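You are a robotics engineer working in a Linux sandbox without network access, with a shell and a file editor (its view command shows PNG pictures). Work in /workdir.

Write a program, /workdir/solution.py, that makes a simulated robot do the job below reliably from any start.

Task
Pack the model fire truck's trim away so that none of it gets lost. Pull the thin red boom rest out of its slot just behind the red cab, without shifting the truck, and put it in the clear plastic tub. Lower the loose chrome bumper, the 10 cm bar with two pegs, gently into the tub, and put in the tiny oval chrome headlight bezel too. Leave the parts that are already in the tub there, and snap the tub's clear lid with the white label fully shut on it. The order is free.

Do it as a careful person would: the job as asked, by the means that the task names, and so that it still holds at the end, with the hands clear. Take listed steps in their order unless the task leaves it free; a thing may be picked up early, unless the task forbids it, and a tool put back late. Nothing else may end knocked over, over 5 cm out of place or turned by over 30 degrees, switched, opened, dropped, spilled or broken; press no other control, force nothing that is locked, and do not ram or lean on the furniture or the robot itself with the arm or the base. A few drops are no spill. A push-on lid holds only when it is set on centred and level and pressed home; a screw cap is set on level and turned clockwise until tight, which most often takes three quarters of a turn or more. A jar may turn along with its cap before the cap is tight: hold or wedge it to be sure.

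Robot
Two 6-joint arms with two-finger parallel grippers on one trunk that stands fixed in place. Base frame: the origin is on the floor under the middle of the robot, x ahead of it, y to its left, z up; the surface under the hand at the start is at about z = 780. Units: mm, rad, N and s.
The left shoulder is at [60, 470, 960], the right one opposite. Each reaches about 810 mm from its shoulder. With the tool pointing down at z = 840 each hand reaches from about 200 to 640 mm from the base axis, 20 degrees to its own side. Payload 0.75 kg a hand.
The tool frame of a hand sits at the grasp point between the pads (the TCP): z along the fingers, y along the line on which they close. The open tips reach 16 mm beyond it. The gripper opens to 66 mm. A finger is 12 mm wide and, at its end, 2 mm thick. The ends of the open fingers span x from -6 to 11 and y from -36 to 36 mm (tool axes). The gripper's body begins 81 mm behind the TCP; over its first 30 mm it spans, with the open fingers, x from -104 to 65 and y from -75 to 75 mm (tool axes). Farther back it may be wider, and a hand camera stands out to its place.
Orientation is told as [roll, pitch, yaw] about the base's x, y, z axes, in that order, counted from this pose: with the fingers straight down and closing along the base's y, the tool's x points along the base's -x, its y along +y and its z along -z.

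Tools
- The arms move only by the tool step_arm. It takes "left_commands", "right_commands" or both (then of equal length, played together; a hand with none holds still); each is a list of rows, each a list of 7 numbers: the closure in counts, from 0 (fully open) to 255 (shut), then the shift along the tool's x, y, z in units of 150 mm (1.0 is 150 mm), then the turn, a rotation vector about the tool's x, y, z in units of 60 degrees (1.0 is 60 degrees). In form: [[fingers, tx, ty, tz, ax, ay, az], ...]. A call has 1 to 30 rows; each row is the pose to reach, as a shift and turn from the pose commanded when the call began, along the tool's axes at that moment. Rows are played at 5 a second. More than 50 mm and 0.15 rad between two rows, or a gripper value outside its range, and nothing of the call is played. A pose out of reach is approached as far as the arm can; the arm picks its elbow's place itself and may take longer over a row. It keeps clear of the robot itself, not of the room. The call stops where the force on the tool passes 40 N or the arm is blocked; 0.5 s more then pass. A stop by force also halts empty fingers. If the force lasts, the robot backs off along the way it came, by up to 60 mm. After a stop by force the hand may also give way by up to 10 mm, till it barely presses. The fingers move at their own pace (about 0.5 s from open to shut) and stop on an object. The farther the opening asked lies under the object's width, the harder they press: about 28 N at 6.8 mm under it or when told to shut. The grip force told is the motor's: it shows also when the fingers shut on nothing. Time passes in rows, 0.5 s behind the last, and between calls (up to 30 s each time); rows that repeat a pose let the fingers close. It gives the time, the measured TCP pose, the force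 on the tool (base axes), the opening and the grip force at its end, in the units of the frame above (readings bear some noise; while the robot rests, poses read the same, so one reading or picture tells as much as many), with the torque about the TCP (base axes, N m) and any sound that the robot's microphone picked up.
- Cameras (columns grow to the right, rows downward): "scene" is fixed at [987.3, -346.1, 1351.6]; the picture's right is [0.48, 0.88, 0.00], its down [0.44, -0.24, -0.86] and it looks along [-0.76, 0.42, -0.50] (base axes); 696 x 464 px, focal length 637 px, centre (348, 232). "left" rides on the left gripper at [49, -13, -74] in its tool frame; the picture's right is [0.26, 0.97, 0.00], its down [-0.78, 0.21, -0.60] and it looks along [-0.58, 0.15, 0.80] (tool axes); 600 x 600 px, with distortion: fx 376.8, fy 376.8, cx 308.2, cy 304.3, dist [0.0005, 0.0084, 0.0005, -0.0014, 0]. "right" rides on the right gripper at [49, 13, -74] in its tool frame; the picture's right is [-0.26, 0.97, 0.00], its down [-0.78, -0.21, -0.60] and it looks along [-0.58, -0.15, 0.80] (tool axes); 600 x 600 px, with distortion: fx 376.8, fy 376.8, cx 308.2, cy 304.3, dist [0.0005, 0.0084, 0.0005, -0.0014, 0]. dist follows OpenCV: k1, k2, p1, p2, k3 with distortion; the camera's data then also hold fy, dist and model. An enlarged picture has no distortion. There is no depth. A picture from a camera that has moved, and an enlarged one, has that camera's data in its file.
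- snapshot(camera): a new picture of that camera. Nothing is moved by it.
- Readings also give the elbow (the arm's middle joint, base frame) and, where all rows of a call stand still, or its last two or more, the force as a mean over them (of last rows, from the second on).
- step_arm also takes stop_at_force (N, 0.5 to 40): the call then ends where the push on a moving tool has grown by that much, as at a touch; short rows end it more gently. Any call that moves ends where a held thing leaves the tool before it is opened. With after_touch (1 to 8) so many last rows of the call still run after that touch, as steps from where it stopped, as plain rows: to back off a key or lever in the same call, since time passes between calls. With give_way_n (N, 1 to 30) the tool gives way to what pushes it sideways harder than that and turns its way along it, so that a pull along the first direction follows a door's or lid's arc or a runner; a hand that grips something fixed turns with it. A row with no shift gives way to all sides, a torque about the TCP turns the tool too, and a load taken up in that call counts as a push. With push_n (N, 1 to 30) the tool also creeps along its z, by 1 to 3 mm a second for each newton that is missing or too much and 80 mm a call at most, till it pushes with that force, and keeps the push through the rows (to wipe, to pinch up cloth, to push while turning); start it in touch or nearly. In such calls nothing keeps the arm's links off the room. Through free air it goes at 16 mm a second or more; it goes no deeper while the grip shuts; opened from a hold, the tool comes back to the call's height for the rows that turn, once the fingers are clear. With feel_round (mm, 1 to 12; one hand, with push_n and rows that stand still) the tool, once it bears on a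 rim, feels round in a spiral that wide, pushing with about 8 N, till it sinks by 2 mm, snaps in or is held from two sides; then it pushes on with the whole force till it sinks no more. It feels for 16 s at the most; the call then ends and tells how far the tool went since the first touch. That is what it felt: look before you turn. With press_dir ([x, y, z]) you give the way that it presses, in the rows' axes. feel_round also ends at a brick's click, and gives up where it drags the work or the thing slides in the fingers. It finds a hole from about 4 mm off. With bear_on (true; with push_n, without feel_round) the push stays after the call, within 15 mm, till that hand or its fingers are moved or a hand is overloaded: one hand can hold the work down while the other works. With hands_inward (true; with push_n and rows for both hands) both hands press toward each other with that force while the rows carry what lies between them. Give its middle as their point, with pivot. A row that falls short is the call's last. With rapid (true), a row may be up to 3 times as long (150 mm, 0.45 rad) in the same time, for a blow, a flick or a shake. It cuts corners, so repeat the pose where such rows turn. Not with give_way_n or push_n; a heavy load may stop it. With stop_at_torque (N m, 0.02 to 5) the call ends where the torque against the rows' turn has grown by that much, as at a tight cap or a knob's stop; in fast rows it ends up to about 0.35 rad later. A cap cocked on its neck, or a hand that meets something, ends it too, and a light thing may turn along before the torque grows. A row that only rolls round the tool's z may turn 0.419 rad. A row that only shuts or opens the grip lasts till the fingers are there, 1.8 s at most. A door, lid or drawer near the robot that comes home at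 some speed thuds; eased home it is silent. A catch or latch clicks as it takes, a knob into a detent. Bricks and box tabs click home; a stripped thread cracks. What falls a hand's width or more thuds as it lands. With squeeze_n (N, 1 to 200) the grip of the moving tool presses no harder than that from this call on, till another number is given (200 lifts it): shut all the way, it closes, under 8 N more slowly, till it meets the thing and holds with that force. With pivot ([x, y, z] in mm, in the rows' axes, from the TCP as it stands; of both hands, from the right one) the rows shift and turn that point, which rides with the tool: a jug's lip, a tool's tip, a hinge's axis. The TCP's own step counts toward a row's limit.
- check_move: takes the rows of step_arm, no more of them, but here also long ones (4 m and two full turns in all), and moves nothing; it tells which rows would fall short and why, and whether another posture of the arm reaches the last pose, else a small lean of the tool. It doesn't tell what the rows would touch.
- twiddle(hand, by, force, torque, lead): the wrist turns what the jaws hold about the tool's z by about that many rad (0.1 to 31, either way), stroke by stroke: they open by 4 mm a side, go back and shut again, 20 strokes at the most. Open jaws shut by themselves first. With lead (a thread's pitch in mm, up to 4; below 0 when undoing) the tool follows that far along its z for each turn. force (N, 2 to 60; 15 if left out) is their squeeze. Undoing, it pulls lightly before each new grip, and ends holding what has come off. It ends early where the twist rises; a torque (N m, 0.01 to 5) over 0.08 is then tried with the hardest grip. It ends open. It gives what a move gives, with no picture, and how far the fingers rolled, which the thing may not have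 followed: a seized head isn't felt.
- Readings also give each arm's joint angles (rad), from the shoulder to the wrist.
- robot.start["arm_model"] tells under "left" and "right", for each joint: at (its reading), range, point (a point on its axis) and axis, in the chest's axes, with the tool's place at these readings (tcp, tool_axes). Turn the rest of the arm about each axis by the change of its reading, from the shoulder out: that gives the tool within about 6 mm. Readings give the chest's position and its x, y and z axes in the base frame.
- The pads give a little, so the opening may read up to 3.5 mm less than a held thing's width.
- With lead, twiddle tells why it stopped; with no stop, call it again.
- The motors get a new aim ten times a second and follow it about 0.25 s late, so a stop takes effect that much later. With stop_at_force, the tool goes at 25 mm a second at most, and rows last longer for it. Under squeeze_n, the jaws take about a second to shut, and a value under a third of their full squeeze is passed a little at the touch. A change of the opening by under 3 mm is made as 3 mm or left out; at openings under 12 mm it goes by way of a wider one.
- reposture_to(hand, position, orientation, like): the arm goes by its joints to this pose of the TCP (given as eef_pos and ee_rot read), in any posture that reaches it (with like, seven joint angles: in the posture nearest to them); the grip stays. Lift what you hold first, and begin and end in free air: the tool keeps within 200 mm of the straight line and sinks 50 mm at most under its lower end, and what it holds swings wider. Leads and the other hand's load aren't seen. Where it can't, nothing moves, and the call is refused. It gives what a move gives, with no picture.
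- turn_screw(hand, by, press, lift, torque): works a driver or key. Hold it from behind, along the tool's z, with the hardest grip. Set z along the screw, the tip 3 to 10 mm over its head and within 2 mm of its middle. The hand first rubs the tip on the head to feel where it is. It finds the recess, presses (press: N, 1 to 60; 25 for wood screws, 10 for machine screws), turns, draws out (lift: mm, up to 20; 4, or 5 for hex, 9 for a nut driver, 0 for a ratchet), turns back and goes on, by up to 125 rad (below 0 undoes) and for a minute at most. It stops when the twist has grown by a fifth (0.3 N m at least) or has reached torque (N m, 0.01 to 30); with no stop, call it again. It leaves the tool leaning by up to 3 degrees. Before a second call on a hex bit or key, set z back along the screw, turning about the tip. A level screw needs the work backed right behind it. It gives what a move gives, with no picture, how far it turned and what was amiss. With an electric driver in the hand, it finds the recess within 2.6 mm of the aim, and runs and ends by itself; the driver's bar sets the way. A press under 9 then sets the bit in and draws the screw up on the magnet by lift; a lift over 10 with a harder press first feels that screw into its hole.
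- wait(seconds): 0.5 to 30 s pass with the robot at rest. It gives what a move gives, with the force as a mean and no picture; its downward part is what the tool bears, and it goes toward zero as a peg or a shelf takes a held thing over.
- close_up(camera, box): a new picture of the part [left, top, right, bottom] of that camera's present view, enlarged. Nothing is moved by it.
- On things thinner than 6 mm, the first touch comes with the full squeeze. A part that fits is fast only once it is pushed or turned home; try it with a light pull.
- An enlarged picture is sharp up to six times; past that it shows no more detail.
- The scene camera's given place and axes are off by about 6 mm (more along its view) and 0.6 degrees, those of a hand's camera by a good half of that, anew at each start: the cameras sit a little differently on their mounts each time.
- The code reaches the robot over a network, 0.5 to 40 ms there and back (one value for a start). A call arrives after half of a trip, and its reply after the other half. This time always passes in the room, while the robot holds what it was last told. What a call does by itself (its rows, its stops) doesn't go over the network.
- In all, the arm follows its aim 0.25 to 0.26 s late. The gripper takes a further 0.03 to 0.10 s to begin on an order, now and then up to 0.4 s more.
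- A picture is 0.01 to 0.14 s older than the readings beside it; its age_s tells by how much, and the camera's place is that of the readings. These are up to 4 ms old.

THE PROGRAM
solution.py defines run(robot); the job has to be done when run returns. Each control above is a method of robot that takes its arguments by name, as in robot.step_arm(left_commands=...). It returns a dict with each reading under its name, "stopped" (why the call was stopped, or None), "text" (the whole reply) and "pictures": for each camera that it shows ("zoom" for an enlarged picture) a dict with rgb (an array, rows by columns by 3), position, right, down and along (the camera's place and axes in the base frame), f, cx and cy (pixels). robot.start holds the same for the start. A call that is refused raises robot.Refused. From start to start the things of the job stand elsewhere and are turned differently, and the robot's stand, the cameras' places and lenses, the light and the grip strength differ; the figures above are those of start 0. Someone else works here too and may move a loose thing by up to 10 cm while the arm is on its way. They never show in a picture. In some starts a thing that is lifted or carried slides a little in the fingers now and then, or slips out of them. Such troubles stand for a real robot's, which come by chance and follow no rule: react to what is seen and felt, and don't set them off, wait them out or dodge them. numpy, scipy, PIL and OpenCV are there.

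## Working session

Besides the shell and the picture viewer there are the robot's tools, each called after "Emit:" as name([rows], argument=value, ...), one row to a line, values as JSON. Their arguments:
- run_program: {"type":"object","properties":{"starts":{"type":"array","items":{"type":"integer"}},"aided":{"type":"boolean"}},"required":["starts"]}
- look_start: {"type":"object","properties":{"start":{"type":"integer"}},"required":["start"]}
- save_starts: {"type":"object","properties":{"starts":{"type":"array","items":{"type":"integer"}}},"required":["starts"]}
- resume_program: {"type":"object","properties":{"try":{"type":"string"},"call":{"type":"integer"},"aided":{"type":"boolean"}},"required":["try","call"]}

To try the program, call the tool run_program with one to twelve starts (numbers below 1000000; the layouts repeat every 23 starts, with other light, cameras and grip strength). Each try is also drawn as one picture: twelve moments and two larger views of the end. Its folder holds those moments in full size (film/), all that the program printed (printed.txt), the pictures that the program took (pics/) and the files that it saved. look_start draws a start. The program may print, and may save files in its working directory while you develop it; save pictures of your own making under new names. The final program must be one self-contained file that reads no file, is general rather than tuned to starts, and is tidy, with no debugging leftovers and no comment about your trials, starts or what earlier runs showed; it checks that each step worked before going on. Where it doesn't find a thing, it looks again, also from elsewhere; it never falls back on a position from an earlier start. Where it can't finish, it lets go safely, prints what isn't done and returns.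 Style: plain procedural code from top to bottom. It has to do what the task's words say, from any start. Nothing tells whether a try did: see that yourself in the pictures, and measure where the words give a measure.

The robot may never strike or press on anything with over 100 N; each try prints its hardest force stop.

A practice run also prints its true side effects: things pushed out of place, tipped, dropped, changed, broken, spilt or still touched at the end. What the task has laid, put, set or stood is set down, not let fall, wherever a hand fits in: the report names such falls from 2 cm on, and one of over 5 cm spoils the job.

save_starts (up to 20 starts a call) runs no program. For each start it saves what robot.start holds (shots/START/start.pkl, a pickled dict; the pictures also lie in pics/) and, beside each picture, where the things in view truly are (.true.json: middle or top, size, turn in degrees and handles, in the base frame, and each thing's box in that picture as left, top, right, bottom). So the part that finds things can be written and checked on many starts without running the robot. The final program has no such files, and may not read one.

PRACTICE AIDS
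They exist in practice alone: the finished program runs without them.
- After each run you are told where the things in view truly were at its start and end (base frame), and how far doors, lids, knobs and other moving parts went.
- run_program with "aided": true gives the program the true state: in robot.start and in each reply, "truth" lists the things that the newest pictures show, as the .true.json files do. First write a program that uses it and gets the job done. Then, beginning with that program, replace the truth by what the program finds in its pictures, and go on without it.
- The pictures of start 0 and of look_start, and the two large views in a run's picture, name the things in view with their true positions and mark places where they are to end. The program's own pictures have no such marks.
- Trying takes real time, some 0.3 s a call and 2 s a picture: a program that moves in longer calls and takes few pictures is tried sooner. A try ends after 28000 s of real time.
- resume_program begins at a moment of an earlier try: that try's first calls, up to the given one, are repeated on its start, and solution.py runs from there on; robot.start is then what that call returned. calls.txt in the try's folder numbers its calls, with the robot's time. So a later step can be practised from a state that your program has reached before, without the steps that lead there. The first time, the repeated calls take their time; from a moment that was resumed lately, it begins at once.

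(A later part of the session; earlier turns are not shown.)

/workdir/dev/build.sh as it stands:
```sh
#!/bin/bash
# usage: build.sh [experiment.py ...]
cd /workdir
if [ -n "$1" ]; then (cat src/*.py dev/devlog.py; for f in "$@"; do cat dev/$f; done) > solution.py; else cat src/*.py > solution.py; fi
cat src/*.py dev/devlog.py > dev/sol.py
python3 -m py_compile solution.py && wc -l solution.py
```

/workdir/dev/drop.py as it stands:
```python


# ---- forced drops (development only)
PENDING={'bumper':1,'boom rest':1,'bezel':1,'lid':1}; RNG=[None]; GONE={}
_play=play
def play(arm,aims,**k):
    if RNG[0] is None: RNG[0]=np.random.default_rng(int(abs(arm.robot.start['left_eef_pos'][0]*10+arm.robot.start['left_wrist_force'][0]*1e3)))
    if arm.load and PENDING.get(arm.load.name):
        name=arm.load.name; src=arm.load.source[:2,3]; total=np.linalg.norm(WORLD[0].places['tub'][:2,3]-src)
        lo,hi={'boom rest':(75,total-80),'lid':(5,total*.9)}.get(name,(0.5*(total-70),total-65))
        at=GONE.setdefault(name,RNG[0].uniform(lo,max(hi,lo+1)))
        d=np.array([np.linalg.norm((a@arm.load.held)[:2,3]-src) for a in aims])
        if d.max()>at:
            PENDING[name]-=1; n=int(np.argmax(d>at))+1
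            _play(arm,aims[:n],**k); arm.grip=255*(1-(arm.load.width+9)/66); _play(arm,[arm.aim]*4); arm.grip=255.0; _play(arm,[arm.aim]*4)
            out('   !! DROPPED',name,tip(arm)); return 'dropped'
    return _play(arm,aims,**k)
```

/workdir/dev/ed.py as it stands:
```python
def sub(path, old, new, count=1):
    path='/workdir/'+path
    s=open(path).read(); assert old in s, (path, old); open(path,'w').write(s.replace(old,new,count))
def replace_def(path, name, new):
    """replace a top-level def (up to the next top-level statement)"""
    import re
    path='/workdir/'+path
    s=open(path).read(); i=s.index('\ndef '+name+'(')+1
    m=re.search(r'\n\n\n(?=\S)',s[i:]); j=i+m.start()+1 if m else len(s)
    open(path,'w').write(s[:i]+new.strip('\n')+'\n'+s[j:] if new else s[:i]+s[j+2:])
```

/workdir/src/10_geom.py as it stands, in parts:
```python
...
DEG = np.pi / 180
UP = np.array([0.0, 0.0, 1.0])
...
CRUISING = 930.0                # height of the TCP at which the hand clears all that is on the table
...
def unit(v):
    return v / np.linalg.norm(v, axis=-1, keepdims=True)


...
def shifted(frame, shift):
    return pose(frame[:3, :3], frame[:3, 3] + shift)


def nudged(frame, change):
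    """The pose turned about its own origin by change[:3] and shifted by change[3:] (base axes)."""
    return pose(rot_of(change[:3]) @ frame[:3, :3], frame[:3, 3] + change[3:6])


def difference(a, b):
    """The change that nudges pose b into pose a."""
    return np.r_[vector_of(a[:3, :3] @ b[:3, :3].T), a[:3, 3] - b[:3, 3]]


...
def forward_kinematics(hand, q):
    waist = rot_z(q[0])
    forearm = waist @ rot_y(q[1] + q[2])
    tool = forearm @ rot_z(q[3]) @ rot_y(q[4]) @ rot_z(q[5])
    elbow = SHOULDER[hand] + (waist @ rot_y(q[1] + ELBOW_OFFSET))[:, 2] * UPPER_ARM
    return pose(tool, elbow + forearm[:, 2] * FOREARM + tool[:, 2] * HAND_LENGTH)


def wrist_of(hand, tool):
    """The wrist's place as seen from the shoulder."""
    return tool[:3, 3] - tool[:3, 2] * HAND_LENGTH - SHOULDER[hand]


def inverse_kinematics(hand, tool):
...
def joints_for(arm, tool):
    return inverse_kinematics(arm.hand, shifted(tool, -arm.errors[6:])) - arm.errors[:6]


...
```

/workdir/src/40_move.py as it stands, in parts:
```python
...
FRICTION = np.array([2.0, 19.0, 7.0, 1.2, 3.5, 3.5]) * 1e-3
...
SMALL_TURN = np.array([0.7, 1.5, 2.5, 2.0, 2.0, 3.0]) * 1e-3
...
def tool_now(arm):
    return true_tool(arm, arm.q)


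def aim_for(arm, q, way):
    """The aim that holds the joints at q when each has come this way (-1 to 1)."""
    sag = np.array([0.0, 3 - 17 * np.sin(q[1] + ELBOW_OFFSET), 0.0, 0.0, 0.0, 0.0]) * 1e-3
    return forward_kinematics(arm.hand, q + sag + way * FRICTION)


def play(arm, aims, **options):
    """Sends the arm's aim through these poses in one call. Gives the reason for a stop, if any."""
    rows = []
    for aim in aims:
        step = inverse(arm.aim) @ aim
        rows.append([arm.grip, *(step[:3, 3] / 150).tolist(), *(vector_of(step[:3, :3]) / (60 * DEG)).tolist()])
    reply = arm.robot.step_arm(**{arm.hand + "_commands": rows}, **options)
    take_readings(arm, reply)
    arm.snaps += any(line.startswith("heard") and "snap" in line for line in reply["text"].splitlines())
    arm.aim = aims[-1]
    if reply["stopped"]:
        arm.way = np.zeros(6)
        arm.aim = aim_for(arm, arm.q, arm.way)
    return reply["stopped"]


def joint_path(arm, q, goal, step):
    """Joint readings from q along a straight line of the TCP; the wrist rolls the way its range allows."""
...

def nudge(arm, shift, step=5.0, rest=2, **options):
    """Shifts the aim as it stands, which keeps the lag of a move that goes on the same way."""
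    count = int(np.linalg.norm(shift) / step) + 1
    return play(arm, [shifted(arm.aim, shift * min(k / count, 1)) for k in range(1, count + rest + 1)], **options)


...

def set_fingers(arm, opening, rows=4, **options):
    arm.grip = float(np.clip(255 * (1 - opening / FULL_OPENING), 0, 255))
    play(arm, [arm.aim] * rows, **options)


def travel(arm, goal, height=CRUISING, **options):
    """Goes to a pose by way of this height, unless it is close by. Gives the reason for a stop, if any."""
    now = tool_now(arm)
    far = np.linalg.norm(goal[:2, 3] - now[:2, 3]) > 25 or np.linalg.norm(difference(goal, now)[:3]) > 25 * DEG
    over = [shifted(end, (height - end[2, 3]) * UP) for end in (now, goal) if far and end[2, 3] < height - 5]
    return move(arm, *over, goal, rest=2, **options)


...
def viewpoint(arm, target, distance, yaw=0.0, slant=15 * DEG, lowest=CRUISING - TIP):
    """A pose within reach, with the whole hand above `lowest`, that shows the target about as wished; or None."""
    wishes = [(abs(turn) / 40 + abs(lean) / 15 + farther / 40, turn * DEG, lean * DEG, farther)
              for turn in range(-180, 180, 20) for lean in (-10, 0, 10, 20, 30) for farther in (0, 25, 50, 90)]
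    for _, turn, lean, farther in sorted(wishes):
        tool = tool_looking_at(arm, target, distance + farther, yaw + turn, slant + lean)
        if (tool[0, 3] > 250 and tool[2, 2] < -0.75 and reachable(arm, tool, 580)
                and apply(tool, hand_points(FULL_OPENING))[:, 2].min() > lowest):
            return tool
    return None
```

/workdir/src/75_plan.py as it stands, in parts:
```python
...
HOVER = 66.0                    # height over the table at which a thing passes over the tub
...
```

```bash
cd /workdir; grep -n "options\|squeeze\|stop_at" src/*.py | cut -c1-160; python3 - <<'E'
import sys; sys.path.insert(0,'dev')
from ed import *
replace_def('src/10_geom.py','reachable','''def span_of(arm, q):
    """How far the wrist reads from the shoulder. Toward 590, the joints' friction alone reads as a 40 N push."""
    return np.linalg.norm(wrist_of(arm.hand, forward_kinematics(arm.hand, q)))


def reachable(arm, tool, span=588.0):
    """Whether the arm reaches this pose with room to spare in every joint."""
    q = joints_for(arm, tool)
    return bool(250 < np.linalg.norm(wrist_of(arm.hand, tool)) < 602 and span_of(arm, q) < span and q[1] < 1.15
                and abs(q[3]) < 1.9 and 0.3 < q[4] < 2.08 and abs(q[5]) < 2.85)


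def drawn_in(arm, tool):
    """The pose, brought level toward the shoulder as far as it takes to keep the elbow well bent."""
    for _ in range(3):
        excess = max(span_of(arm, joints_for(arm, tool)) - 578, 0)
        tool = shifted(tool, -excess * unit(wrist_of(arm.hand, tool) * (1, 1, 0)))
    return tool
''')
replace_def('src/40_move.py','move','''def follow(arm, path, step, rest):
    """Takes the joints through these readings, leading each by its friction. Gives the reason for a stop, if any."""
    aims = [arm.aim]
    for turn, q in zip(np.diff([arm.q, *path], axis=0), path):
        arm.way = np.clip(arm.way + turn / SMALL_TURN, -1, 1)
        last = aims[-1]
        change = difference(aim_for(arm, q, arm.way), last)
        pieces = int(max(np.linalg.norm(change[:3]) / 0.14, np.linalg.norm(change[3:]) / min(47, step + 5))) + 1
        aims += [nudged(last, change * k / pieces) for k in range(1, pieces + 1)]
    aims = aims[1:] + aims[-1:] * rest
    for first in range(0, len(aims), 21):
        stopped = play(arm, aims[first:first + 21])
        if stopped:
            return stopped
    return None


def move(arm, *goals, step=35.0, rest=1, free=True):
    """Moves the TCP straight through true poses at `step` mm a row. Gives the reason for a stop, if any.

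    A stretched arm that its own friction has stopped goes on. After a move that ends in free air,
    the readings tell anew where the arm's aim lies."""
    path, run = [arm.q], np.zeros(6)
    for goal in goals:
        path += joint_path(arm, path[-1], goal, step)
    for turn in np.diff(path, axis=0):
        run = np.where(run * turn > 0, run, 0) + turn
    for _ in range(4):
        stopped = follow(arm, path[1:], step, rest)
        if not (stopped and "force" in stopped and span_of(arm, arm.q) > 580):
            break
        path = path[np.linalg.norm(np.array(path[:-1]) - arm.q, axis=1).argmin():]
    if free and not stopped:
        lead = inverse_kinematics(arm.hand, arm.aim) - inverse_kinematics(arm.hand, aim_for(arm, arm.q, 0))
        arm.way = np.where(np.abs(run) > 4 * SMALL_TURN, arm.way, np.clip(lead / FRICTION, -1, 1))
        arm.aim = aim_for(arm, arm.q, arm.way)
    return stopped
''')
sub('src/40_move.py','def play(arm, aims, **options):','def play(arm, aims):')
sub('src/40_move.py','''rows}, **options)''','''rows})''')
sub('src/40_move.py','def nudge(arm, shift, step=5.0, rest=2, **options):','def nudge(arm, shift, step=5.0, rest=2):')
sub('src/40_move.py','''for k in range(1, count + rest + 1)], **options)''','''for k in range(1, count + rest + 1)])''')
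sub('src/40_move.py','def set_fingers(arm, opening, rows=4, **options):','def set_fingers(arm, opening, rows=4):')
sub('src/40_move.py','''[arm.aim] * rows, **options)''','''[arm.aim] * rows)''')
replace_def('src/40_move.py','travel','''def travel(arm, goal, height=CRUISING, step=35.0):
    """Goes to a pose by way of this height, unless it is close by. Gives the reason for a stop, if any."""
    now = tool_now(arm)
    far = np.linalg.norm(goal[:2, 3] - now[:2, 3]) > 25 or np.linalg.norm(difference(goal, now)[:3]) > 25 * DEG
    over = [drawn_in(arm, shifted(end, (height - end[2, 3]) * UP)) for end in (now, goal) if far and end[2, 3] < height - 5]
    return move(arm, *over, goal, step=step, rest=2)
''')
E
grep -n "options" src/*.py | cut -c1-140; sed -n '/^def resting_place/,$p' src/75_plan.py | tail -12; cat dev/t36.py
```

```text
src/40_move.py:38:def play(arm, aims, **options):
src/40_move.py:44:    reply = arm.robot.step_arm(**{arm.hand + "_commands": rows}, **options)
src/40_move.py:68:def move(arm, *goals, step=35.0, rest=1, free=True, **options):
src/40_move.py:85:        stopped = play(arm, aims[first:first + 21], **options)
src/40_move.py:104:def nudge(arm, shift, step=5.0, rest=2, **options):
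src/40_move.py:107:    return play(arm, [shifted(arm.aim, shift * min(k / count, 1)) for k in range(1, count + rest + 1)], **options)
src/40_move.py:136:def set_fingers(arm, opening, rows=4, **options):
src/40_move.py:138:    play(arm, [arm.aim] * rows, **options)
src/40_move.py:141:def travel(arm, goal, height=CRUISING, **options):
src/40_move.py:146:    return move(arm, *over, goal, rest=2, **options)
src/75_plan.py:40:    options = [(arm, tool_at(point, bearing(arm, point), lean * DEG, bearing(arm, point)))
src/75_plan.py:42:    return min(options, key=lambda each: max(strain(*each), strain(each[0], shifted(each[1], run_up))) + 30 * each[1][2, 2])
src/85_lid.py:22:    lid, hand, options = world.places["lid"], hand_points(24.0), []
src/85_lid.py:31:            options.append((cost, arm, pinch))
src/85_lid.py:32:    cost, arm, pinch = min(options, key=lambda option: option[0])
src/75_plan.py:40:    options = [(arm, tool_at(point, bearing(arm, point), lean * DEG, bearing(arm, point)))
src/75_plan.py:42:    return min(options, key=lambda each: max(strain(*each), strain(each[0], shifted(each[1], run_up))) + 30 * each[1][2, 2
src/85_lid.py:22:    lid, hand, options = world.places["lid"], hand_points(24.0), []
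src/85_lid.py:31:            options.append((cost, arm, pinch))
src/85_lid.py:32:    cost, arm, pinch = min(options, key=lambda option: option[0])
        by_walls = np.vstack([part, fingers[fingers[:, 2] < TUB_HEIGHT + 4]]) * (1, 1, TUB_FLARE)
        by_parts = np.vstack([part, fingers[fingers[:, 2] < LOAD_HEIGHT], *toppled]) * (1, 1, 0)
        for yaw in np.arange(0, 360, 15) * DEG:
            room = np.minimum(room_round(cells, walls, by_walls @ rot_z(yaw).T), room_round(cells, free, by_parts @ rot_z(yaw).T))
            costs = effort + 1.5 * np.maximum(8 - room, 0) + 2 / np.maximum(room, 8)
            for k in np.argsort(costs)[:60:3]:
                if best and costs[k] > best[0]:
                    break
                spot = flat_pose(*(cells[k] - FLOOR_HALF), yaw, 0) @ tool
                if reachable(arm, tub @ spot) and reachable(arm, shifted(tub @ spot, HOVER * UP)):
                    best = (costs[k], spot)
    return best
from ld import *
R=loadrun('028_start15')
w=SimpleNamespace(arms=R.arms,places=dict(tub=flat_pose(380,80,0),lid=flat_pose(380,-100,0)),truck=flat_pose(638,103,0),taken=[e for e in R.L if e['tag']=='taken'][0]['taken'])
for name,ys in(('bumper',(300,160)),('bezel',(150,145,139)),('boom rest',(155,))):
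  for y in ys:
    for yaw in (0,45,180) if name!='bezel' else (0,45,90):
        t=time.time(); p=best_grasp(w,name,flat_pose(390,y,yaw*DEG)); t=time.time()-t
        print(name,y,yaw,'%.1fs'%t,p and '%s cost %.1f w %.0f lean %.0f slope %.2f z %.1f'%(p.arm.hand,p.cost,p.grip.width,np.arccos(-p.tool[2,2])/DEG,abs(p.tool[2,1]),apply(p.tool,PADS)[2]),p and p.way)
```

```bash
cd /workdir; python3 - <<'E'
import sys; sys.path.insert(0,'dev')
from ed import *
sub('src/75_plan.py','''                if reachable(arm, tub @ spot) and reachable(arm, shifted(tub @ spot, HOVER * UP)):
                    best = (costs[k], spot)
''','''                over = shifted(tub @ spot, HOVER * UP)
                cost = costs[k] + max(span_of(arm, joints_for(arm, over)) - 578, 0) / 5
                if (not best or cost < best[0]) and reachable(arm, over) and reachable(arm, tub @ spot):
                    best = (cost, spot)
''')
E
sed -i 's/def play(arm,aims,\*\*k):/def play(arm,aims,**k):/' dev/drop.py; dev/build.sh trace.py; cd dev; python3 t36.py; cd ..; grep -E "arrive" runs/032_start4[2467]/trace.txt | cut -c6-170
```

```text
1821 solution.py
bumper 300 0 3.5s left cost 3.8 w 15 lean 0 slope 0.00 z 782.0 [ 0.62 -0.14 -0.77]
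bumper 300 45 4.0s left cost 4.0 w 15 lean 0 slope 0.00 z 782.0 [ 0.62 -0.14 -0.77]
bumper 300 180 3.5s left cost 4.3 w 15 lean 0 slope 0.00 z 782.0 [ 0.62 -0.14 -0.77]
bumper 160 0 3.9s left cost 11.8 w 27 lean 0 slope 0.00 z 780.0 [ 0.57 -0.29 -0.77]
bumper 160 45 6.5s left cost 22.1 w 27 lean 16 slope 0.00 z 781.4 [ 0.56 -0.31 -0.77]
bumper 160 180 7.8s left cost 23.6 w 15 lean 16 slope 0.28 z 782.0 [ 0.56 -0.3  -0.77]
bezel 150 0 0.2s left cost 13.5 w 15 lean 24 slope 0.00 z 782.0 [ 0.56 -0.31 -0.77]
bezel 150 45 0.7s left cost 18.2 w 11 lean 32 slope 0.00 z 782.6 [ 0.56 -0.31 -0.77]
bezel 150 90 0.6s left cost 5.2 w 8 lean 24 slope 0.00 z 782.0 [ 0.56 -0.31 -0.77]
bezel 145 0 0.2s left cost 20.5 w 15 lean 24 slope 0.00 z 782.0 [ 0.56 -0.32 -0.77]
bezel 145 45 0.7s left cost 25.7 w 11 lean 32 slope 0.00 z 782.6 [ 0.56 -0.31 -0.77]
bezel 145 90 0.9s left cost 12.2 w 8 lean 24 slope 0.00 z 782.0 [ 0.56 -0.32 -0.77]
bezel 139 0 0.3s left cost 29.5 w 15 lean 24 slope 0.00 z 782.0 [ 0.55 -0.32 -0.77]
bezel 139 45 0.1s None None
bezel 139 90 0.7s left cost 21.2 w 8 lean 24 slope 0.00 z 782.0 [ 0.55 -0.32 -0.77]
boom rest 155 0 0.6s left cost 12.8 w 36 lean 16 slope 0.00 z 781.4 [ 0.56 -0.31 -0.77]
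boom rest 155 45 0.0s None None
boom rest 155 180 0.6s left cost 12.8 w 36 lean 16 slope 0.00 z 781.4 [ 0.56 -0.31 -0.77]
032_start42/trace.txt:  64   131s    arrive left <351.5 290.4 799.5 y138.2 t0.0> [ 0.6 -0.2 -0.8] -> True off [-0.6  0.4  0.2] F [-9.  5.  5.]
032_start42/trace.txt:  76   155s   arrive left <411.6 18.1 800.6 y-79.4 t0.0> [-0. -0. -1.] -> True off [-1.   1.1 -2.2] F [ 6. -8.  9.]
032_start42/trace.txt: 106   208s    arrive left <607.7 38.9 871.7 y0.0 t47.0> [ 0.6  0.  -0.8] -> True off [-0.1  0.1  1.1] F [-20.  21.   2.]
032_start42/trace.txt: 116   229s   arrive left <350.3 -24.7 828.4 y-36.8 t24.0> [-0. -0. -1.] -> False off [ 0.8  2.2 -5. ] F [-6. 11.  8.]
032_start42/trace.txt: 143   276s    arrive right <247.3 50.7 797.5 y-160.0 t0.0> [ 0.1  0.6 -0.8] -> True off [ 0.2  0.3 -0.2] F [ -7. -22.   2.]
032_start42/trace.txt: 155   299s   arrive right <357.1 14.3 798.2 y14.8 t0.0> [-0. -0. -1.] -> True off [0.1 1.  1.5] F [-12. -21.   2.]
032_start42/trace.txt: 185   344s   arrive right <371.9 -220.4 797.7 y178.2 t0.2> -> True off [-0.4 -0.2 -0. ] F [-9. -9.  4.]
032_start42/trace.txt: 196   364s   arrive right <394.9 -63.1 847.2 y-165.3 t0.4> -> True off [-1.3 -0.5 -0.5] F [-11. -15.   1.]
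032_start42/trace.txt: 212   392s    arrive right <446.1 -52.8 841.3 y-132.8 t8.0> [-0.8  0.6  0. ] -> True off [-0.4  0.7  0.7] F [14. 15. -4.]
032_start42/trace.txt: 223   414s    arrive left <375.2 -1.8 845.6 y123.7 t8.0> -> True off [ 0.5 -0.9  0.7] F [-12.  17.   2.]
032_start44/trace.txt:  60   123s    arrive left <428.7 379.0 799.6 y132.5 t8.0> [ 0.6  0.  -0.8] -> True off [-0.5 -0.9 -0.4] F [-12.   3.   5.]
032_start44/trace.txt:  71   142s   arrive left <411.4 128.8 800.2 y-159.5 t8.0> [-0. -0. -1.] -> True off [-0.9 -0.7 -0.2] F [0. 1. 5.]
032_start44/trace.txt:  96   186s    arrive left <616.9 99.9 871.7 y0.0 t47.0> [ 0.6  0.  -0.8] -> True off [-0.2  0.  -0.3] F [-17.  12.   2.]
032_start44/trace.txt: 108   216s   arrive left <439.3 72.9 829.3 y-51.8 t24.0> [-0. -0. -1.] -> False off [-1.6  0.  -2.2] F [ 5. -2.  8.]
032_start44/trace.txt: 137   266s    arrive left <347.4 207.3 797.5 y45.0 t0.0> [ 0.6 -0.3 -0.8] -> True off [0.2 0.7 0. ] F [-10.   6.   4.]
032_start44/trace.txt: 147   284s   arrive left <397.9 67.9 798.6 y95.5 t0.0> [-0. -0. -1.] -> True off [-1.3  0.2 -1.5] F [-1.  0.  5.]
032_start44/trace.txt: 172   325s   arrive right <393.1 -164.1 796.9 y179.8 t22.0> -> True off [ 0.2 -0.1 -0.4] F [-16. -12.   5.]
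032_start44/trace.txt: 184   348s   arrive right <350.0 64.3 847.1 y95.2 t21.5> -> True off [-0.2 -0.3 -0.1] F [-12. -22.   1.]
032_start44/trace.txt: 202   384s    arrive left <479.2 101.1 839.8 y138.7 t16.0> [-1.  -0.2  0. ] -> True off [-0.  -0.9 -0.4] F [ 17. -13.  -3.]
032_start44/trace.txt: 214   410s    arrive left <408.5 78.6 845.5 y131.7 t0.0> -> True off [ 0.  -0.3  0.6] F [-14.  13.   1.]
032_start46/trace.txt:  62   137s    arrive left <370.0 190.7 800.5 y-178.6 t8.0> [ 0.6 -0.3 -0.8] -> True off [0.5 0.2 0.4] F [-9.  9.  3.]
032_start46/trace.txt:  73   156s   arrive left <453.7 18.6 802.1 y86.1 t8.0> [-0. -0. -1.] -> True off [-0.4  0.8 -1.1] F [ 5. -6.  5.]
032_start46/trace.txt: 102   201s    arrive left <605.9 54.4 871.7 y2.2 t47.0> [ 0.6  0.  -0.8] -> True off [-0.6  0.8  0.1] F [-8.  9.  2.]
032_start46/trace.txt: 112   222s   arrive left <367.4 35.1 828.9 y-51.5 t24.0> [-0. -0. -1.] -> True off [-0.3  0.2 -0.2] F [ 2. -3.  6.]
032_start46/trace.txt: 136   261s    arrive left <430.0 264.1 797.5 y155.0 t0.0> [ 0.6 -0.2 -0.8] -> True off [0.1 0.2 0.8] F [-12.   6.   4.]
032_start46/trace.txt: 146   277s   arrive left <417.7 61.7 798.4 y146.1 t0.0> [-0. -0. -1.] -> True off [-0.3  0.2 -0.1] F [ 3. -5.  5.]
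032_start46/trace.txt: 170   314s   arrive right <380.5 -210.8 797.6 y-179.7 t0.2> -> True off [ 0.7 -0.4 -0.3] F [-9. -7.  4.]
032_start46/trace.txt: 181   334s   arrive right <377.5 -12.5 847.8 y146.4 t0.4> -> True off [ 0.2  0.8 -0.9] F [-14. -18.   1.]
032_start46/trace.txt: 197   361s    arrive right <410.9 -42.0 840.3 y-129.4 t8.0> [0. 1. 0.] -> True off [ 0.5 -0.2 -0.6] F [-14. -16.   0.]
032_start46/trace.txt: 209   384s    arrive left <409.4 43.1 846.0 y129.3 t8.0> -> True off [ 0.6 -0.5  0.8] F [-13.  14.   1.]
032_start47/trace.txt:  62   133s    arrive left <466.8 218.7 799.5 y65.8 t0.0> [ 0.6 -0.2 -0.8] -> True off [-0.3 -0.4 -0.6] F [-13.   8.   5.]
032_start47/trace.txt:  73   153s   arrive left <369.3 1.2 800.9 y162.8 t0.0> [-0. -0. -1.] -> True off [0.1 0.4 0. ] F [ 2. -2.  5.]
032_start47/trace.txt:  98   196s    arrive left <611.4 55.8 871.7 y2.2 t47.0> [ 0.6  0.  -0.8] -> True off [0.4 0.1 0.4] F [-19.  22.   3.]
032_start47/trace.txt: 109   222s   arrive left <363.0 75.1 829.6 y-154.8 t24.0> [-0. -0. -1.] -> True off [ 0.9  0.  -0.8] F [ 2. -2.  6.]
032_start47/trace.txt: 132   260s    arrive left <251.2 226.7 797.5 y-175.0 t0.0> [ 0.5 -0.4 -0.8] -> True off [ 0.3 -0.5 -0.2] F [-7.  8.  6.]
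032_start47/trace.txt: 143   277s   arrive left <398.6 54.6 798.8 y-107.2 t0.0> [-0. -0. -1.] -> True off [-0.5 -0.4  0.7] F [0. 2. 5.]
032_start47/trace.txt: 168   321s   arrive right <381.3 -88.2 799.3 y-179.7 t14.9> -> True off [-0.2  0.4 -0.1] F [ -8. -11.   5.]
032_start47/trace.txt: 179   342s   arrive right <321.9 62.6 850.2 y-107.3 t15.1> -> True off [ 0.6 -0.2 -0.8] F [ -9. -18.   3.]
032_start47/trace.txt: 196   374s    arrive left <382.4 43.3 846.0 y127.1 t0.0> -> True off [ 0.5 -0.8  0.2] F [-12.  15.   2.]
```

Emit:
run_program(starts=[45,48,49,50,51,56,61], aided=true)

```text
start 45: the program ran to its end; ended at 415 s after 220 calls; force stops 0; side effects: none; picture: runs/033_start45/film.png
truly, at the start (base frame, mm): boom rest middle [638.0, 53.0, 854.0], turned -89.0 degrees; parts tub middle [393.0, 28.0, 805.0], turned -101.0 degrees; chrome bumper middle [443.0, 263.0, 792.0], turned 13.0 degrees; headlight bezel middle [364.0, 278.0, 782.0], turned 102.0 degrees; model extinguisher middle [350.0, 31.0, 785.0], turned -95.0 degrees; tub lid middle [380.0, -150.0, 783.0], turned -90.0 degrees; model extinguisher middle [356.0, 52.0, 785.0], turned -105.0 degrees; roof beacon middle [405.0, 13.0, 786.0], turned -105.0 degrees; magnifier head middle [652.0, 268.0, 1254.0], turned to -0.0 degrees (shut -15.0, open 60.0); roof beacon middle [413.0, 44.0, 786.0], turned -105.0 degrees; truck cab middle [637.0, 128.0, 841.0], turned -89.0 degrees; front left wheel middle [595.0, 104.0, 804.0], turned to -0.0 degrees (shut 0.0, open 360.0)
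truly, at the end (base frame, mm): boom rest middle [368.0, 5.0, 783.0], turned -127.0 degrees; parts tub middle [389.0, 34.0, 805.0], turned -100.0 degrees; chrome bumper middle [429.0, 31.0, 794.0], turned -160.0 degrees; headlight bezel middle [384.0, 53.0, 783.0], turned 169.0 degrees; clothes peg leg middle [521.0, 590.0, 790.0], turned to -0.0 degrees (shut 0.0, open 14.0); clothes peg middle [520.0, 585.0, 784.0], turned -95.0 degrees; wax tin middle [555.0, -480.0, 787.0], turned -90.0 degrees; cement brush middle [545.0, -661.0, 783.0], turned -92.0 degrees; dusting brush middle [507.0, -684.0, 785.0], turned -89.0 degrees; wide paint brush middle [580.0, -662.0, 784.0], turned -86.0 degrees; fine paint brush middle [612.0, -661.0, 783.0], turned -89.0 degrees; mixing cup middle [670.0, -570.0, 801.0], turned -90.0 degrees; magnifier head middle [652.0, 268.0, 1254.0], turned to -0.0 degrees (shut -15.0, open 60.0)
truly, parts that move: magnifier head turns from -15 (shut) to 60 (open) degrees: -0 at the start, -0 to -0 on the way, -0 at the end; front left wheel turns from 0 (shut) to 360 (open) degrees: -0 at the start, -1.8 to 4.2 on the way, 1.9 at the end; clothes peg leg turns from 0 (shut) to 14 (open) degrees: -0 at the start, -0 to -0 on the way, -0 at the end; clothes peg leg turns from 0 (shut) to 14 (open) degrees: -0 at the start, -0 to -0 on the way, -0 at the end; clothes peg leg turns from 0 (shut) to 14 (open) degrees: -0 at the start, -0 to -0 on the way, -0 at the end; rear left wheel turns from 0 (shut) to 360 (open) degrees: -0 at the start, -0 to 1.9 on the way, 1.9 at the end; clothes peg leg turns from 0 (shut) to 14 (open) degrees: -0 at the start, -0 to -0 on the way, -0 at the end; front right wheel turns from 0 (shut) to 360 (open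) degrees: 1.9 at the start, 1.9 to 1.9 on the way, 1.9 at the end
The trim is in the tub and the lid is shut.
 213   398s        !! stopped None ['heard: snap']

start 48: the program ran to its end; ended at 449 s after 232 calls; force stops 0; side effects: none; picture: runs/033_start48/film.png
truly, at the start (base frame, mm): boom rest middle [638.0, 53.0, 854.0], turned -89.0 degrees; parts tub middle [405.0, 39.0, 805.0], turned -171.0 degrees; chrome bumper middle [348.0, 218.0, 792.0], turned 177.0 degrees; headlight bezel middle [295.0, 220.0, 782.0], turned 55.0 degrees; tub lid middle [380.0, -150.0, 783.0], turned -90.0 degrees; roof beacon middle [395.0, 23.0, 786.0], turned -175.0 degrees; roof beacon middle [427.0, 25.0, 786.0], turned -175.0 degrees; model extinguisher middle [394.0, 80.0, 785.0], turned -165.0 degrees; model extinguisher middle [416.0, 82.0, 785.0], turned -175.0 degrees; rear left wheel middle [608.0, -175.0, 804.0], turned to -0.0 degrees (shut 0.0, open 360.0); model fire truck middle [640.0, -49.0, 824.0], turned -89.0 degrees; front left wheel middle [595.0, 104.0, 804.0], turned to -0.0 degrees (shut 0.0, open 360.0); truck cab middle [637.0, 128.0, 841.0], turned -89.0 degrees; front right wheel middle [679.0, 106.0, 804.0], turned to -0.0 degrees (shut 0.0, open 360.0)
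truly, at the end (base frame, mm): boom rest middle [372.0, 54.0, 783.0], turned 165.0 degrees; parts tub middle [404.0, 40.0, 805.0], turned -171.0 degrees; chrome bumper middle [413.0, 2.0, 794.0], turned 129.0 degrees; headlight bezel middle [425.0, 52.0, 783.0], turned 99.0 degrees; wax tin middle [555.0, -480.0, 787.0], turned -90.0 degrees; cement brush middle [545.0, -661.0, 783.0], turned -92.0 degrees; dusting brush middle [507.0, -684.0, 785.0], turned -89.0 degrees; wide paint brush middle [580.0, -662.0, 784.0], turned -86.0 degrees; fine paint brush middle [612.0, -661.0, 783.0], turned -89.0 degrees; mixing cup middle [670.0, -570.0, 801.0], turned -90.0 degrees
truly, parts that move: rear left wheel turns from 0 (shut) to 360 (open) degrees: -0 at the start, -5.6 to -0 on the way, -5.6 at the end; front left wheel turns from 0 (shut) to 360 (open) degrees: -0 at the start, -5.6 to 1 on the way, -5.6 at the end; front right wheel turns from 0 (shut) to 360 (open) degrees: -0 at the start, -5.6 to 1 on the way, -5.6 at the end; clothes peg leg turns from 0 (shut) to 14 (open) degrees: -0 at the start, -0 to -0 on the way, -0 at the end; clothes peg leg turns from 0 (shut) to 14 (open) degrees: -0 at the start, -0 to -0 on the way, -0 at the end; clothes peg leg turns from 0 (shut) to 14 (open) degrees: -0 at the start, -0 to -0 on the way, -0 at the end; clothes peg leg turns from 0 (shut) to 14 (open) degrees: -0 at the start, -0 to -0 on the way, -0 at the end
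The trim is in the tub and the lid is shut.
 225   432s        !! stopped None ['heard: snap']

start 49: the program ran to its end; ended at 403 s after 217 calls; force stops 0; side effects: none; picture: runs/033_start49/film.png
truly, at the start (base frame, mm): boom rest middle [638.0, 53.0, 854.0], turned -89.0 degrees; parts tub middle [368.0, 36.0, 805.0], turned -80.0 degrees; chrome bumper middle [335.0, 272.0, 792.0], turned -18.0 degrees; headlight bezel middle [449.0, 150.0, 782.0], turned -24.0 degrees; tub lid middle [380.0, -150.0, 783.0], turned -90.0 degrees; model extinguisher middle [327.0, 23.0, 785.0], turned -74.0 degrees; roof beacon middle [385.0, 27.0, 786.0], turned -84.0 degrees; model extinguisher middle [324.0, 45.0, 785.0], turned -84.0 degrees; roof beacon middle [381.0, 59.0, 786.0], turned -84.0 degrees; rear left wheel middle [608.0, -175.0, 804.0], turned to -0.0 degrees (shut 0.0, open 360.0); model fire truck middle [640.0, -49.0, 824.0], turned -89.0 degrees; front left wheel middle [595.0, 104.0, 804.0], turned to -0.0 degrees (shut 0.0, open 360.0); truck cab middle [637.0, 128.0, 841.0], turned -89.0 degrees; magnifier head middle [652.0, 268.0, 1254.0], turned to -0.0 degrees (shut -15.0, open 60.0)
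truly, at the end (base frame, mm): boom rest middle [361.0, 1.0, 783.0], turned -107.0 degrees; parts tub middle [369.0, 36.0, 805.0], turned -80.0 degrees; chrome bumper middle [422.0, 48.0, 794.0], turned 25.0 degrees; headlight bezel middle [357.0, 53.0, 783.0], turned -170.0 degrees; clothes peg leg middle [521.0, 590.0, 790.0], turned to -0.0 degrees (shut 0.0, open 14.0); wax tin middle [555.0, -480.0, 787.0], turned -90.0 degrees; clothes peg middle [520.0, 585.0, 784.0], turned -95.0 degrees; cement brush middle [545.0, -661.0, 783.0], turned -92.0 degrees; dusting brush middle [507.0, -684.0, 785.0], turned -89.0 degrees; wide paint brush middle [580.0, -662.0, 784.0], turned -86.0 degrees; fine paint brush middle [612.0, -661.0, 783.0], turned -89.0 degrees; mixing cup middle [670.0, -570.0, 801.0], turned -90.0 degrees; magnifier head middle [652.0, 268.0, 1254.0], turned to -0.0 degrees (shut -15.0, open 60.0)
truly, parts that move: rear left wheel turns from 0 (shut) to 360 (open) degrees: -0 at the start, -1 to -0 on the way, -1 at the end; front left wheel turns from 0 (shut) to 360 (open) degrees: -0 at the start, -1 to 5.5 on the way, -1 at the end; magnifier head turns from -15 (shut) to 60 (open) degrees: -0 at the start, -0 to -0 on the way, -0 at the end; clothes peg leg turns from 0 (shut) to 14 (open) degrees: -0 at the start, -0 to -0 on the way, -0 at the end; clothes peg leg turns from 0 (shut) to 14 (open) degrees: -0 at the start, -0 to -0 on the way, -0 at the end; clothes peg leg turns from 0 (shut) to 14 (open) degrees: -0 at the start, -0 to -0 on the way, -0 at the end; clothes peg leg turns from 0 (shut) to 14 (open) degrees: -0 at the start, -0 to -0 on the way, -0 at the end; front right wheel turns from 0 (shut) to 360 (open) degrees: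 -0 at the start, -1 to 5.5 on the way, -1 at the end
The trim is in the tub and the lid is shut.
 210   386s        !! stopped None ['heard: snap']

start 50: the program ran to its end; ended at 410 s after 221 calls; force stops 0; side effects: none; picture: runs/033_start50/film.png
truly, at the start (base frame, mm): boom rest middle [638.0, 104.0, 854.0], turned -89.0 degrees; parts tub middle [380.0, 80.0, 805.0], turned -90.0 degrees; chrome bumper middle [388.0, 217.0, 792.0], turned 62.0 degrees; headlight bezel middle [264.0, 225.0, 782.0], turned -83.0 degrees; tub lid middle [380.0, -100.0, 783.0], turned -90.0 degrees; model extinguisher middle [337.0, 75.0, 785.0], turned -84.0 degrees; model extinguisher middle [339.0, 97.0, 785.0], turned -94.0 degrees; roof beacon middle [397.0, 100.0, 786.0], turned -94.0 degrees; roof beacon middle [395.0, 68.0, 786.0], turned -94.0 degrees; truck cab middle [637.0, 178.0, 841.0], turned -89.0 degrees; front left wheel middle [595.0, 154.0, 804.0], turned to -0.0 degrees (shut 0.0, open 360.0); model fire truck middle [640.0, 1.0, 824.0], turned -89.0 degrees; rear left wheel middle [608.0, -125.0, 804.0], turned to -0.0 degrees (shut 0.0, open 360.0)
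truly, at the end (base frame, mm): parts tub middle [380.0, 80.0, 805.0], turned -90.0 degrees; chrome bumper middle [418.0, 83.0, 794.0], turned -149.0 degrees; headlight bezel middle [373.0, 99.0, 783.0], turned -180.0 degrees; wax tin middle [555.0, -430.0, 787.0], turned -90.0 degrees; dusting brush middle [507.0, -634.0, 785.0], turned -89.0 degrees; cement brush middle [545.0, -611.0, 783.0], turned -92.0 degrees; wide paint brush middle [580.0, -612.0, 784.0], turned -86.0 degrees; fine paint brush middle [612.0, -611.0, 783.0], turned -89.0 degrees; mixing cup middle [670.0, -520.0, 801.0], turned -90.0 degrees; tub lid middle [380.0, 80.0, 828.0], turned -90.0 degrees; model extinguisher middle [338.0, 97.0, 785.0], turned -94.0 degrees; mixing cup middle [695.0, -590.0, 801.0], turned -90.0 degrees; roof beacon middle [396.0, 100.0, 786.0], turned -95.0 degrees
truly, parts that move: front left wheel turns from 0 (shut) to 360 (open) degrees: -0 at the start, -0 to 1.6 on the way, 1.2 at the end; rear left wheel turns from 0 (shut) to 360 (open) degrees: -0 at the start, -0 to 1.2 on the way, 1.2 at the end; clothes peg leg turns from 0 (shut) to 14 (open) degrees: -0 at the start, -0 to -0 on the way, -0 at the end; clothes peg leg turns from 0 (shut) to 14 (open) degrees: -0 at the start, -0 to -0 on the way, -0 at the end; clothes peg leg turns from 0 (shut) to 14 (open) degrees: -0 at the start, -0 to -0 on the way, -0 at the end; clothes peg leg turns from 0 (shut) to 14 (open) degrees: -0 at the start, -0 to -0 on the way, -0 at the end; front right wheel turns from 0 (shut) to 360 (open) degrees: -0 at the start, -0 to -0 on the way, -0 at the end
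The trim is in the tub and the lid is shut.
 214   393s        !! stopped None ['heard: snap']

start 51: the program ran to its end; ended at 413 s after 226 calls; force stops 0; side effects: none; picture: runs/033_start51/film.png
truly, at the start (base frame, mm): boom rest middle [638.0, 53.0, 854.0], turned -89.0 degrees; parts tub middle [380.0, 30.0, 805.0], turned -90.0 degrees; chrome bumper middle [372.0, 248.0, 792.0], turned 58.0 degrees; headlight bezel middle [345.0, 115.0, 782.0], turned 84.0 degrees; tub lid middle [380.0, -150.0, 783.0], turned -90.0 degrees; model extinguisher middle [337.0, 25.0, 785.0], turned -84.0 degrees; roof beacon middle [395.0, 18.0, 786.0], turned -94.0 degrees; model extinguisher middle [339.0, 47.0, 785.0], turned -94.0 degrees; roof beacon middle [397.0, 50.0, 786.0], turned -94.0 degrees; rear left wheel middle [608.0, -175.0, 804.0], turned to -0.0 degrees (shut 0.0, open 360.0); model fire truck middle [640.0, -49.0, 824.0], turned -89.0 degrees; front left wheel middle [595.0, 104.0, 804.0], turned to -0.0 degrees (shut 0.0, open 360.0); truck cab middle [637.0, 128.0, 841.0], turned -89.0 degrees; magnifier head middle [652.0, 268.0, 1254.0], turned to -0.0 degrees (shut -15.0, open 60.0)
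truly, at the end (base frame, mm): boom rest middle [361.0, -3.0, 783.0], turned -116.0 degrees; parts tub middle [376.0, 32.0, 805.0], turned -90.0 degrees; chrome bumper middle [430.0, 37.0, 794.0], turned 14.0 degrees; headlight bezel middle [367.0, 53.0, 783.0], turned 179.0 degrees; wax tin middle [555.0, -480.0, 787.0], turned -90.0 degrees; cement brush middle [545.0, -661.0, 783.0], turned -92.0 degrees; dusting brush middle [507.0, -684.0, 785.0], turned -89.0 degrees; wide paint brush middle [580.0, -662.0, 784.0], turned -86.0 degrees; fine paint brush middle [612.0, -661.0, 783.0], turned -89.0 degrees; mixing cup middle [670.0, -570.0, 801.0], turned -90.0 degrees; magnifier head middle [652.0, 268.0, 1254.0], turned to -0.0 degrees (shut -15.0, open 60.0)
truly, parts that move: rear left wheel turns from 0 (shut) to 360 (open) degrees: -0 at the start, -5.6 to -0 on the way, -5.6 at the end; front left wheel turns from 0 (shut) to 360 (open) degrees: -0 at the start, -5.6 to 1.3 on the way, -5.6 at the end; magnifier head turns from -15 (shut) to 60 (open) degrees: -0 at the start, -0 to -0 on the way, -0 at the end; clothes peg leg turns from 0 (shut) to 14 (open) degrees: -0 at the start, -0 to -0 on the way, -0 at the end; clothes peg leg turns from 0 (shut) to 14 (open) degrees: -0 at the start, -0 to -0 on the way, -0 at the end; clothes peg leg turns from 0 (shut) to 14 (open) degrees: -0 at the start, -0 to -0 on the way, -0 at the end; clothes peg leg turns from 0 (shut) to 14 (open) degrees: -0 at the start, -0 to -0 on the way, -0 at the end
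The trim is in the tub and the lid is shut.
 219   396s        !! stopped None ['heard: snap']

start 56: the program ran to its end; ended at 442 s after 251 calls; force stops 0; side effects: none; picture: runs/033_start56/film.png
truly, at the start (base frame, mm): boom rest middle [638.0, -146.0, 854.0], turned -89.0 degrees; parts tub middle [392.0, -156.0, 805.0], turned 169.0 degrees; chrome bumper middle [384.0, 14.0, 792.0], turned -144.0 degrees; headlight bezel middle [285.0, 72.0, 782.0], turned 128.0 degrees; model extinguisher middle [395.0, -113.0, 785.0], turned 175.0 degrees; model extinguisher middle [416.0, -119.0, 785.0], turned 165.0 degrees; roof beacon middle [377.0, -168.0, 786.0], turned 165.0 degrees; roof beacon middle [408.0, -176.0, 786.0], turned 165.0 degrees; truck cab middle [637.0, -72.0, 841.0], turned -89.0 degrees; front left wheel middle [595.0, -96.0, 804.0], turned to -0.0 degrees (shut 0.0, open 360.0); tub lid middle [380.0, -350.0, 783.0], turned -90.0 degrees; clothes peg leg middle [520.0, 390.0, 790.0], turned to -0.0 degrees (shut 0.0, open 14.0); clothes peg middle [520.0, 385.0, 784.0], turned -95.0 degrees; model fire truck middle [640.0, -249.0, 824.0], turned -89.0 degrees; clothes peg leg middle [550.0, 390.0, 790.0], turned to -0.0 degrees (shut 0.0, open 14.0)
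truly, at the end (base frame, mm): boom rest middle [359.0, -135.0, 783.0], turned -10.0 degrees; parts tub middle [390.0, -158.0, 805.0], turned 169.0 degrees; chrome bumper middle [384.0, -210.0, 794.0], turned -86.0 degrees; headlight bezel middle [406.0, -151.0, 783.0], turned -99.0 degrees; clothes peg leg middle [520.0, 390.0, 790.0], turned to -0.0 degrees (shut 0.0, open 14.0); clothes peg middle [520.0, 385.0, 784.0], turned -95.0 degrees; clothes peg leg middle [550.0, 390.0, 790.0], turned to -0.0 degrees (shut 0.0, open 14.0); clothes peg middle [550.0, 385.0, 784.0], turned -87.0 degrees; clothes peg leg middle [579.0, 390.0, 790.0], turned to -0.0 degrees (shut 0.0, open 14.0); clothes peg middle [580.0, 385.0, 784.0], turned -79.0 degrees; rear left wheel middle [608.0, -375.0, 804.0], turned to -0.2 degrees (shut 0.0, open 360.0); tub lid middle [390.0, -158.0, 828.0], turned -10.0 degrees; roof beacon middle [406.0, -178.0, 786.0], turned 166.0 degrees; roof beacon middle [373.0, -169.0, 786.0], turned 169.0 degrees; wax tin middle [555.0, -680.0, 787.0], turned -90.0 degrees; model extinguisher middle [413.0, -120.0, 785.0], turned 166.0 degrees
truly, parts that move: front left wheel turns from 0 (shut) to 360 (open) degrees: -0 at the start, -1.9 to -0 on the way, -0.2 at the end; clothes peg leg turns from 0 (shut) to 14 (open) degrees: -0 at the start, -0 to -0 on the way, -0 at the end; clothes peg leg turns from 0 (shut) to 14 (open) degrees: -0 at the start, -0 to -0 on the way, -0 at the end; rear left wheel turns from 0 (shut) to 360 (open) degrees: -0 at the start, -0.2 to -0 on the way, -0.2 at the end; clothes peg leg turns from 0 (shut) to 14 (open) degrees: -0 at the start, -0 to -0 on the way, -0 at the end; clothes peg leg turns from 0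 (shut) to 14 (open) degrees: -0 at the start, -0 to -0 on the way, -0 at the end
The trim is in the tub and the lid is shut.
 244   426s        !! stopped None ['heard: snap']

start 61: the program ran to its end; ended at 461 s after 246 calls; force stops 0; side effects: none; picture: runs/033_start61/film.png
truly, at the start (base frame, mm): boom rest middle [638.0, 103.0, 854.0], turned -89.0 degrees; parts tub middle [380.0, 80.0, 805.0], turned -90.0 degrees; chrome bumper middle [430.0, 211.0, 792.0], turned 122.0 degrees; headlight bezel middle [354.0, 263.0, 782.0], turned -174.0 degrees; tub lid middle [380.0, -100.0, 783.0], turned -90.0 degrees; roof beacon middle [395.0, 68.0, 786.0], turned -94.0 degrees; model extinguisher middle [337.0, 75.0, 785.0], turned -84.0 degrees; model extinguisher middle [339.0, 97.0, 785.0], turned -94.0 degrees; roof beacon middle [397.0, 100.0, 786.0], turned -94.0 degrees; rear left wheel middle [608.0, -125.0, 804.0], turned to -0.0 degrees (shut 0.0, open 360.0); model fire truck middle [640.0, 1.0, 824.0], turned -89.0 degrees; magnifier head middle [652.0, 318.0, 1254.0], turned to -0.0 degrees (shut -15.0, open 60.0); truck cab middle [637.0, 178.0, 841.0], turned -89.0 degrees; front left wheel middle [595.0, 154.0, 804.0], turned to -0.0 degrees (shut 0.0, open 360.0); rear right wheel middle [677.0, -123.0, 804.0], turned to -0.0 degrees (shut 0.0, open 360.0); putty stick middle [726.0, -136.0, 784.0], turned -90.0 degrees
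truly, at the end (base frame, mm): boom rest middle [358.0, 52.0, 783.0], turned 108.0 degrees; parts tub middle [380.0, 81.0, 805.0], turned -90.0 degrees; chrome bumper middle [434.0, 82.0, 794.0], turned 15.0 degrees; headlight bezel middle [370.0, 99.0, 783.0], turned 0.0 degrees; wax tin middle [555.0, -430.0, 787.0], turned -90.0 degrees; dusting brush middle [507.0, -634.0, 785.0], turned -89.0 degrees; cement brush middle [545.0, -611.0, 783.0], turned -92.0 degrees; wide paint brush middle [580.0, -612.0, 784.0], turned -86.0 degrees; fine paint brush middle [612.0, -611.0, 783.0], turned -89.0 degrees; mixing cup middle [670.0, -520.0, 801.0], turned -90.0 degrees; magnifier head middle [652.0, 318.0, 1254.0], turned to -0.0 degrees (shut -15.0, open 60.0); tub lid middle [380.0, 81.0, 828.0], turned -90.0 degrees; model extinguisher middle [338.0, 98.0, 785.0], turned -94.0 degrees; roof beacon middle [397.0, 101.0, 786.0], turned -95.0 degrees; mixing cup middle [695.0, -590.0, 801.0], turned -90.0 degrees; truck cab middle [637.0, 177.0, 841.0], turned -89.0 degrees
truly, parts that move: rear left wheel turns from 0 (shut) to 360 (open) degrees: -0 at the start, -0 to 1.3 on the way, 1.3 at the end; magnifier head turns from -15 (shut) to 60 (open) degrees: -0 at the start, -0 to -0 on the way, -0 at the end; front left wheel turns from 0 (shut) to 360 (open) degrees: -0 at the start, -0 to 5.6 on the way, 1.3 at the end; rear right wheel turns from 0 (shut) to 360 (open) degrees: -0 at the start, -0 to 1.3 on the way, 1.3 at the end; clothes peg leg turns from 0 (shut) to 14 (open) degrees: -0 at the start, -0 to -0 on the way, -0 at the end; clothes peg leg turns from 0 (shut) to 14 (open) degrees: -0 at the start, -0 to -0 on the way, -0 at the end; clothes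 peg leg turns from 0 (shut) to 14 (open) degrees: -0 at the start, -0 to -0 on the way, -0 at the end; front right wheel turns from 0 (shut) to 360 (open) degrees: 1.4 at the start, 1.4 to 1.4 on the way, 1.4 at the end
The trim is in the tub and the lid is shut.
 179   336s       !! stopped stopped in row 4 (right hand): the held thing left the tool; the commanded pose is now the measured one []
 239   444s        !! stopped None ['heard: snap']
```

```bash
cd /workdir; python3 dev/digest.py 033
```

```text
033_start45 cal@ ['37'] bot.89 bur.59 bot.89 bel.77 bel.79
   take lbu:14.1 lbo:2.0 lbe:6.6 rli:7.6 | afar ++++-+++-+ | TTTTTT insp TTTT
    SETT [3.5 3.8 4.9 5.2] P25T [0.9 1.3 0.4 0.9]
033_start48 cal@ ['37'] bot.89 bur.56 bot.87 bel.72
   take lbu:13.9 lbo:2.4 lbe:6.8 rli:7.5 | afar ++++++++++ | TTTTTT insp TTTT
    SURVEY@67 arr!88 arr!129 SETT [2.2 2.4 1.2 1.4] P19T [ 0.8 1.1 -0.4 -0. ]
033_start49 cal@ ['37'] bot.87 bur.50 bot.86 bel.79
   take lbu:14.0 lbo:2.4 lbe:6.6 rli:7.7 | afar ++++++++++ | TTTTTT insp TTTT
    SETT [5.4 4. 5.2 3.7] P25T [0.6 0.9 0.6 0.9]
033_start50 cal@ ['37'] bot.86 bur.62 bot.88 bel.75
   take lbu:14.0 lbo:2.4 lbe:6.6 rli:7.7 | afar -+---+-++- | TTTTTT insp TTTT
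    SETT [1.8 2.2 1.6 2. ] P19T [0.5 1. 0.3 0.7]
033_start51 cal@ ['37'] bot.87 bur.63 bot.87 bel.74
   take lbu:14.0 lbo:2.5 lbe:6.7 rli:7.6 | afar ++++++++++ | TTTTTT insp TTTT
    SETT [2.9 2.4 4.8 4.2] NUDGE [1.4 1.4 1.4 1.5] P16T [0.2 0.2 0.4 0.4]
033_start56 cal@ ['34'] bot.84 bur.56 bot.88 bel.76
   take rbu:13.8 rbo:2.3 rbe:6.5 rli:7.5 | afar ++++++++++ | TTTTTT insp TTTT
    SETT [5.1 3. 6.5 4.5] NUDGE [2.1 1.6 1.7 1.2] P16T [ 0.7 0.3 0.2 -0.2]
033_start61 cal@ ['39'] bot.85 bur.59 bot.87 bel.78
   take lbu:14.2 lbo:1.9 lbe:6.7 rli:7.7 lli:7.7 | afar ++++++++++ | TTTTTT insp TTTT
    SLIP@179 arr!179 SETF SETT [3.1 3.7 4.9 5.5] NUDGE [1.4 1.9 1.4 1.8] P22T [0.7 1.2 0.7 1.1]
```

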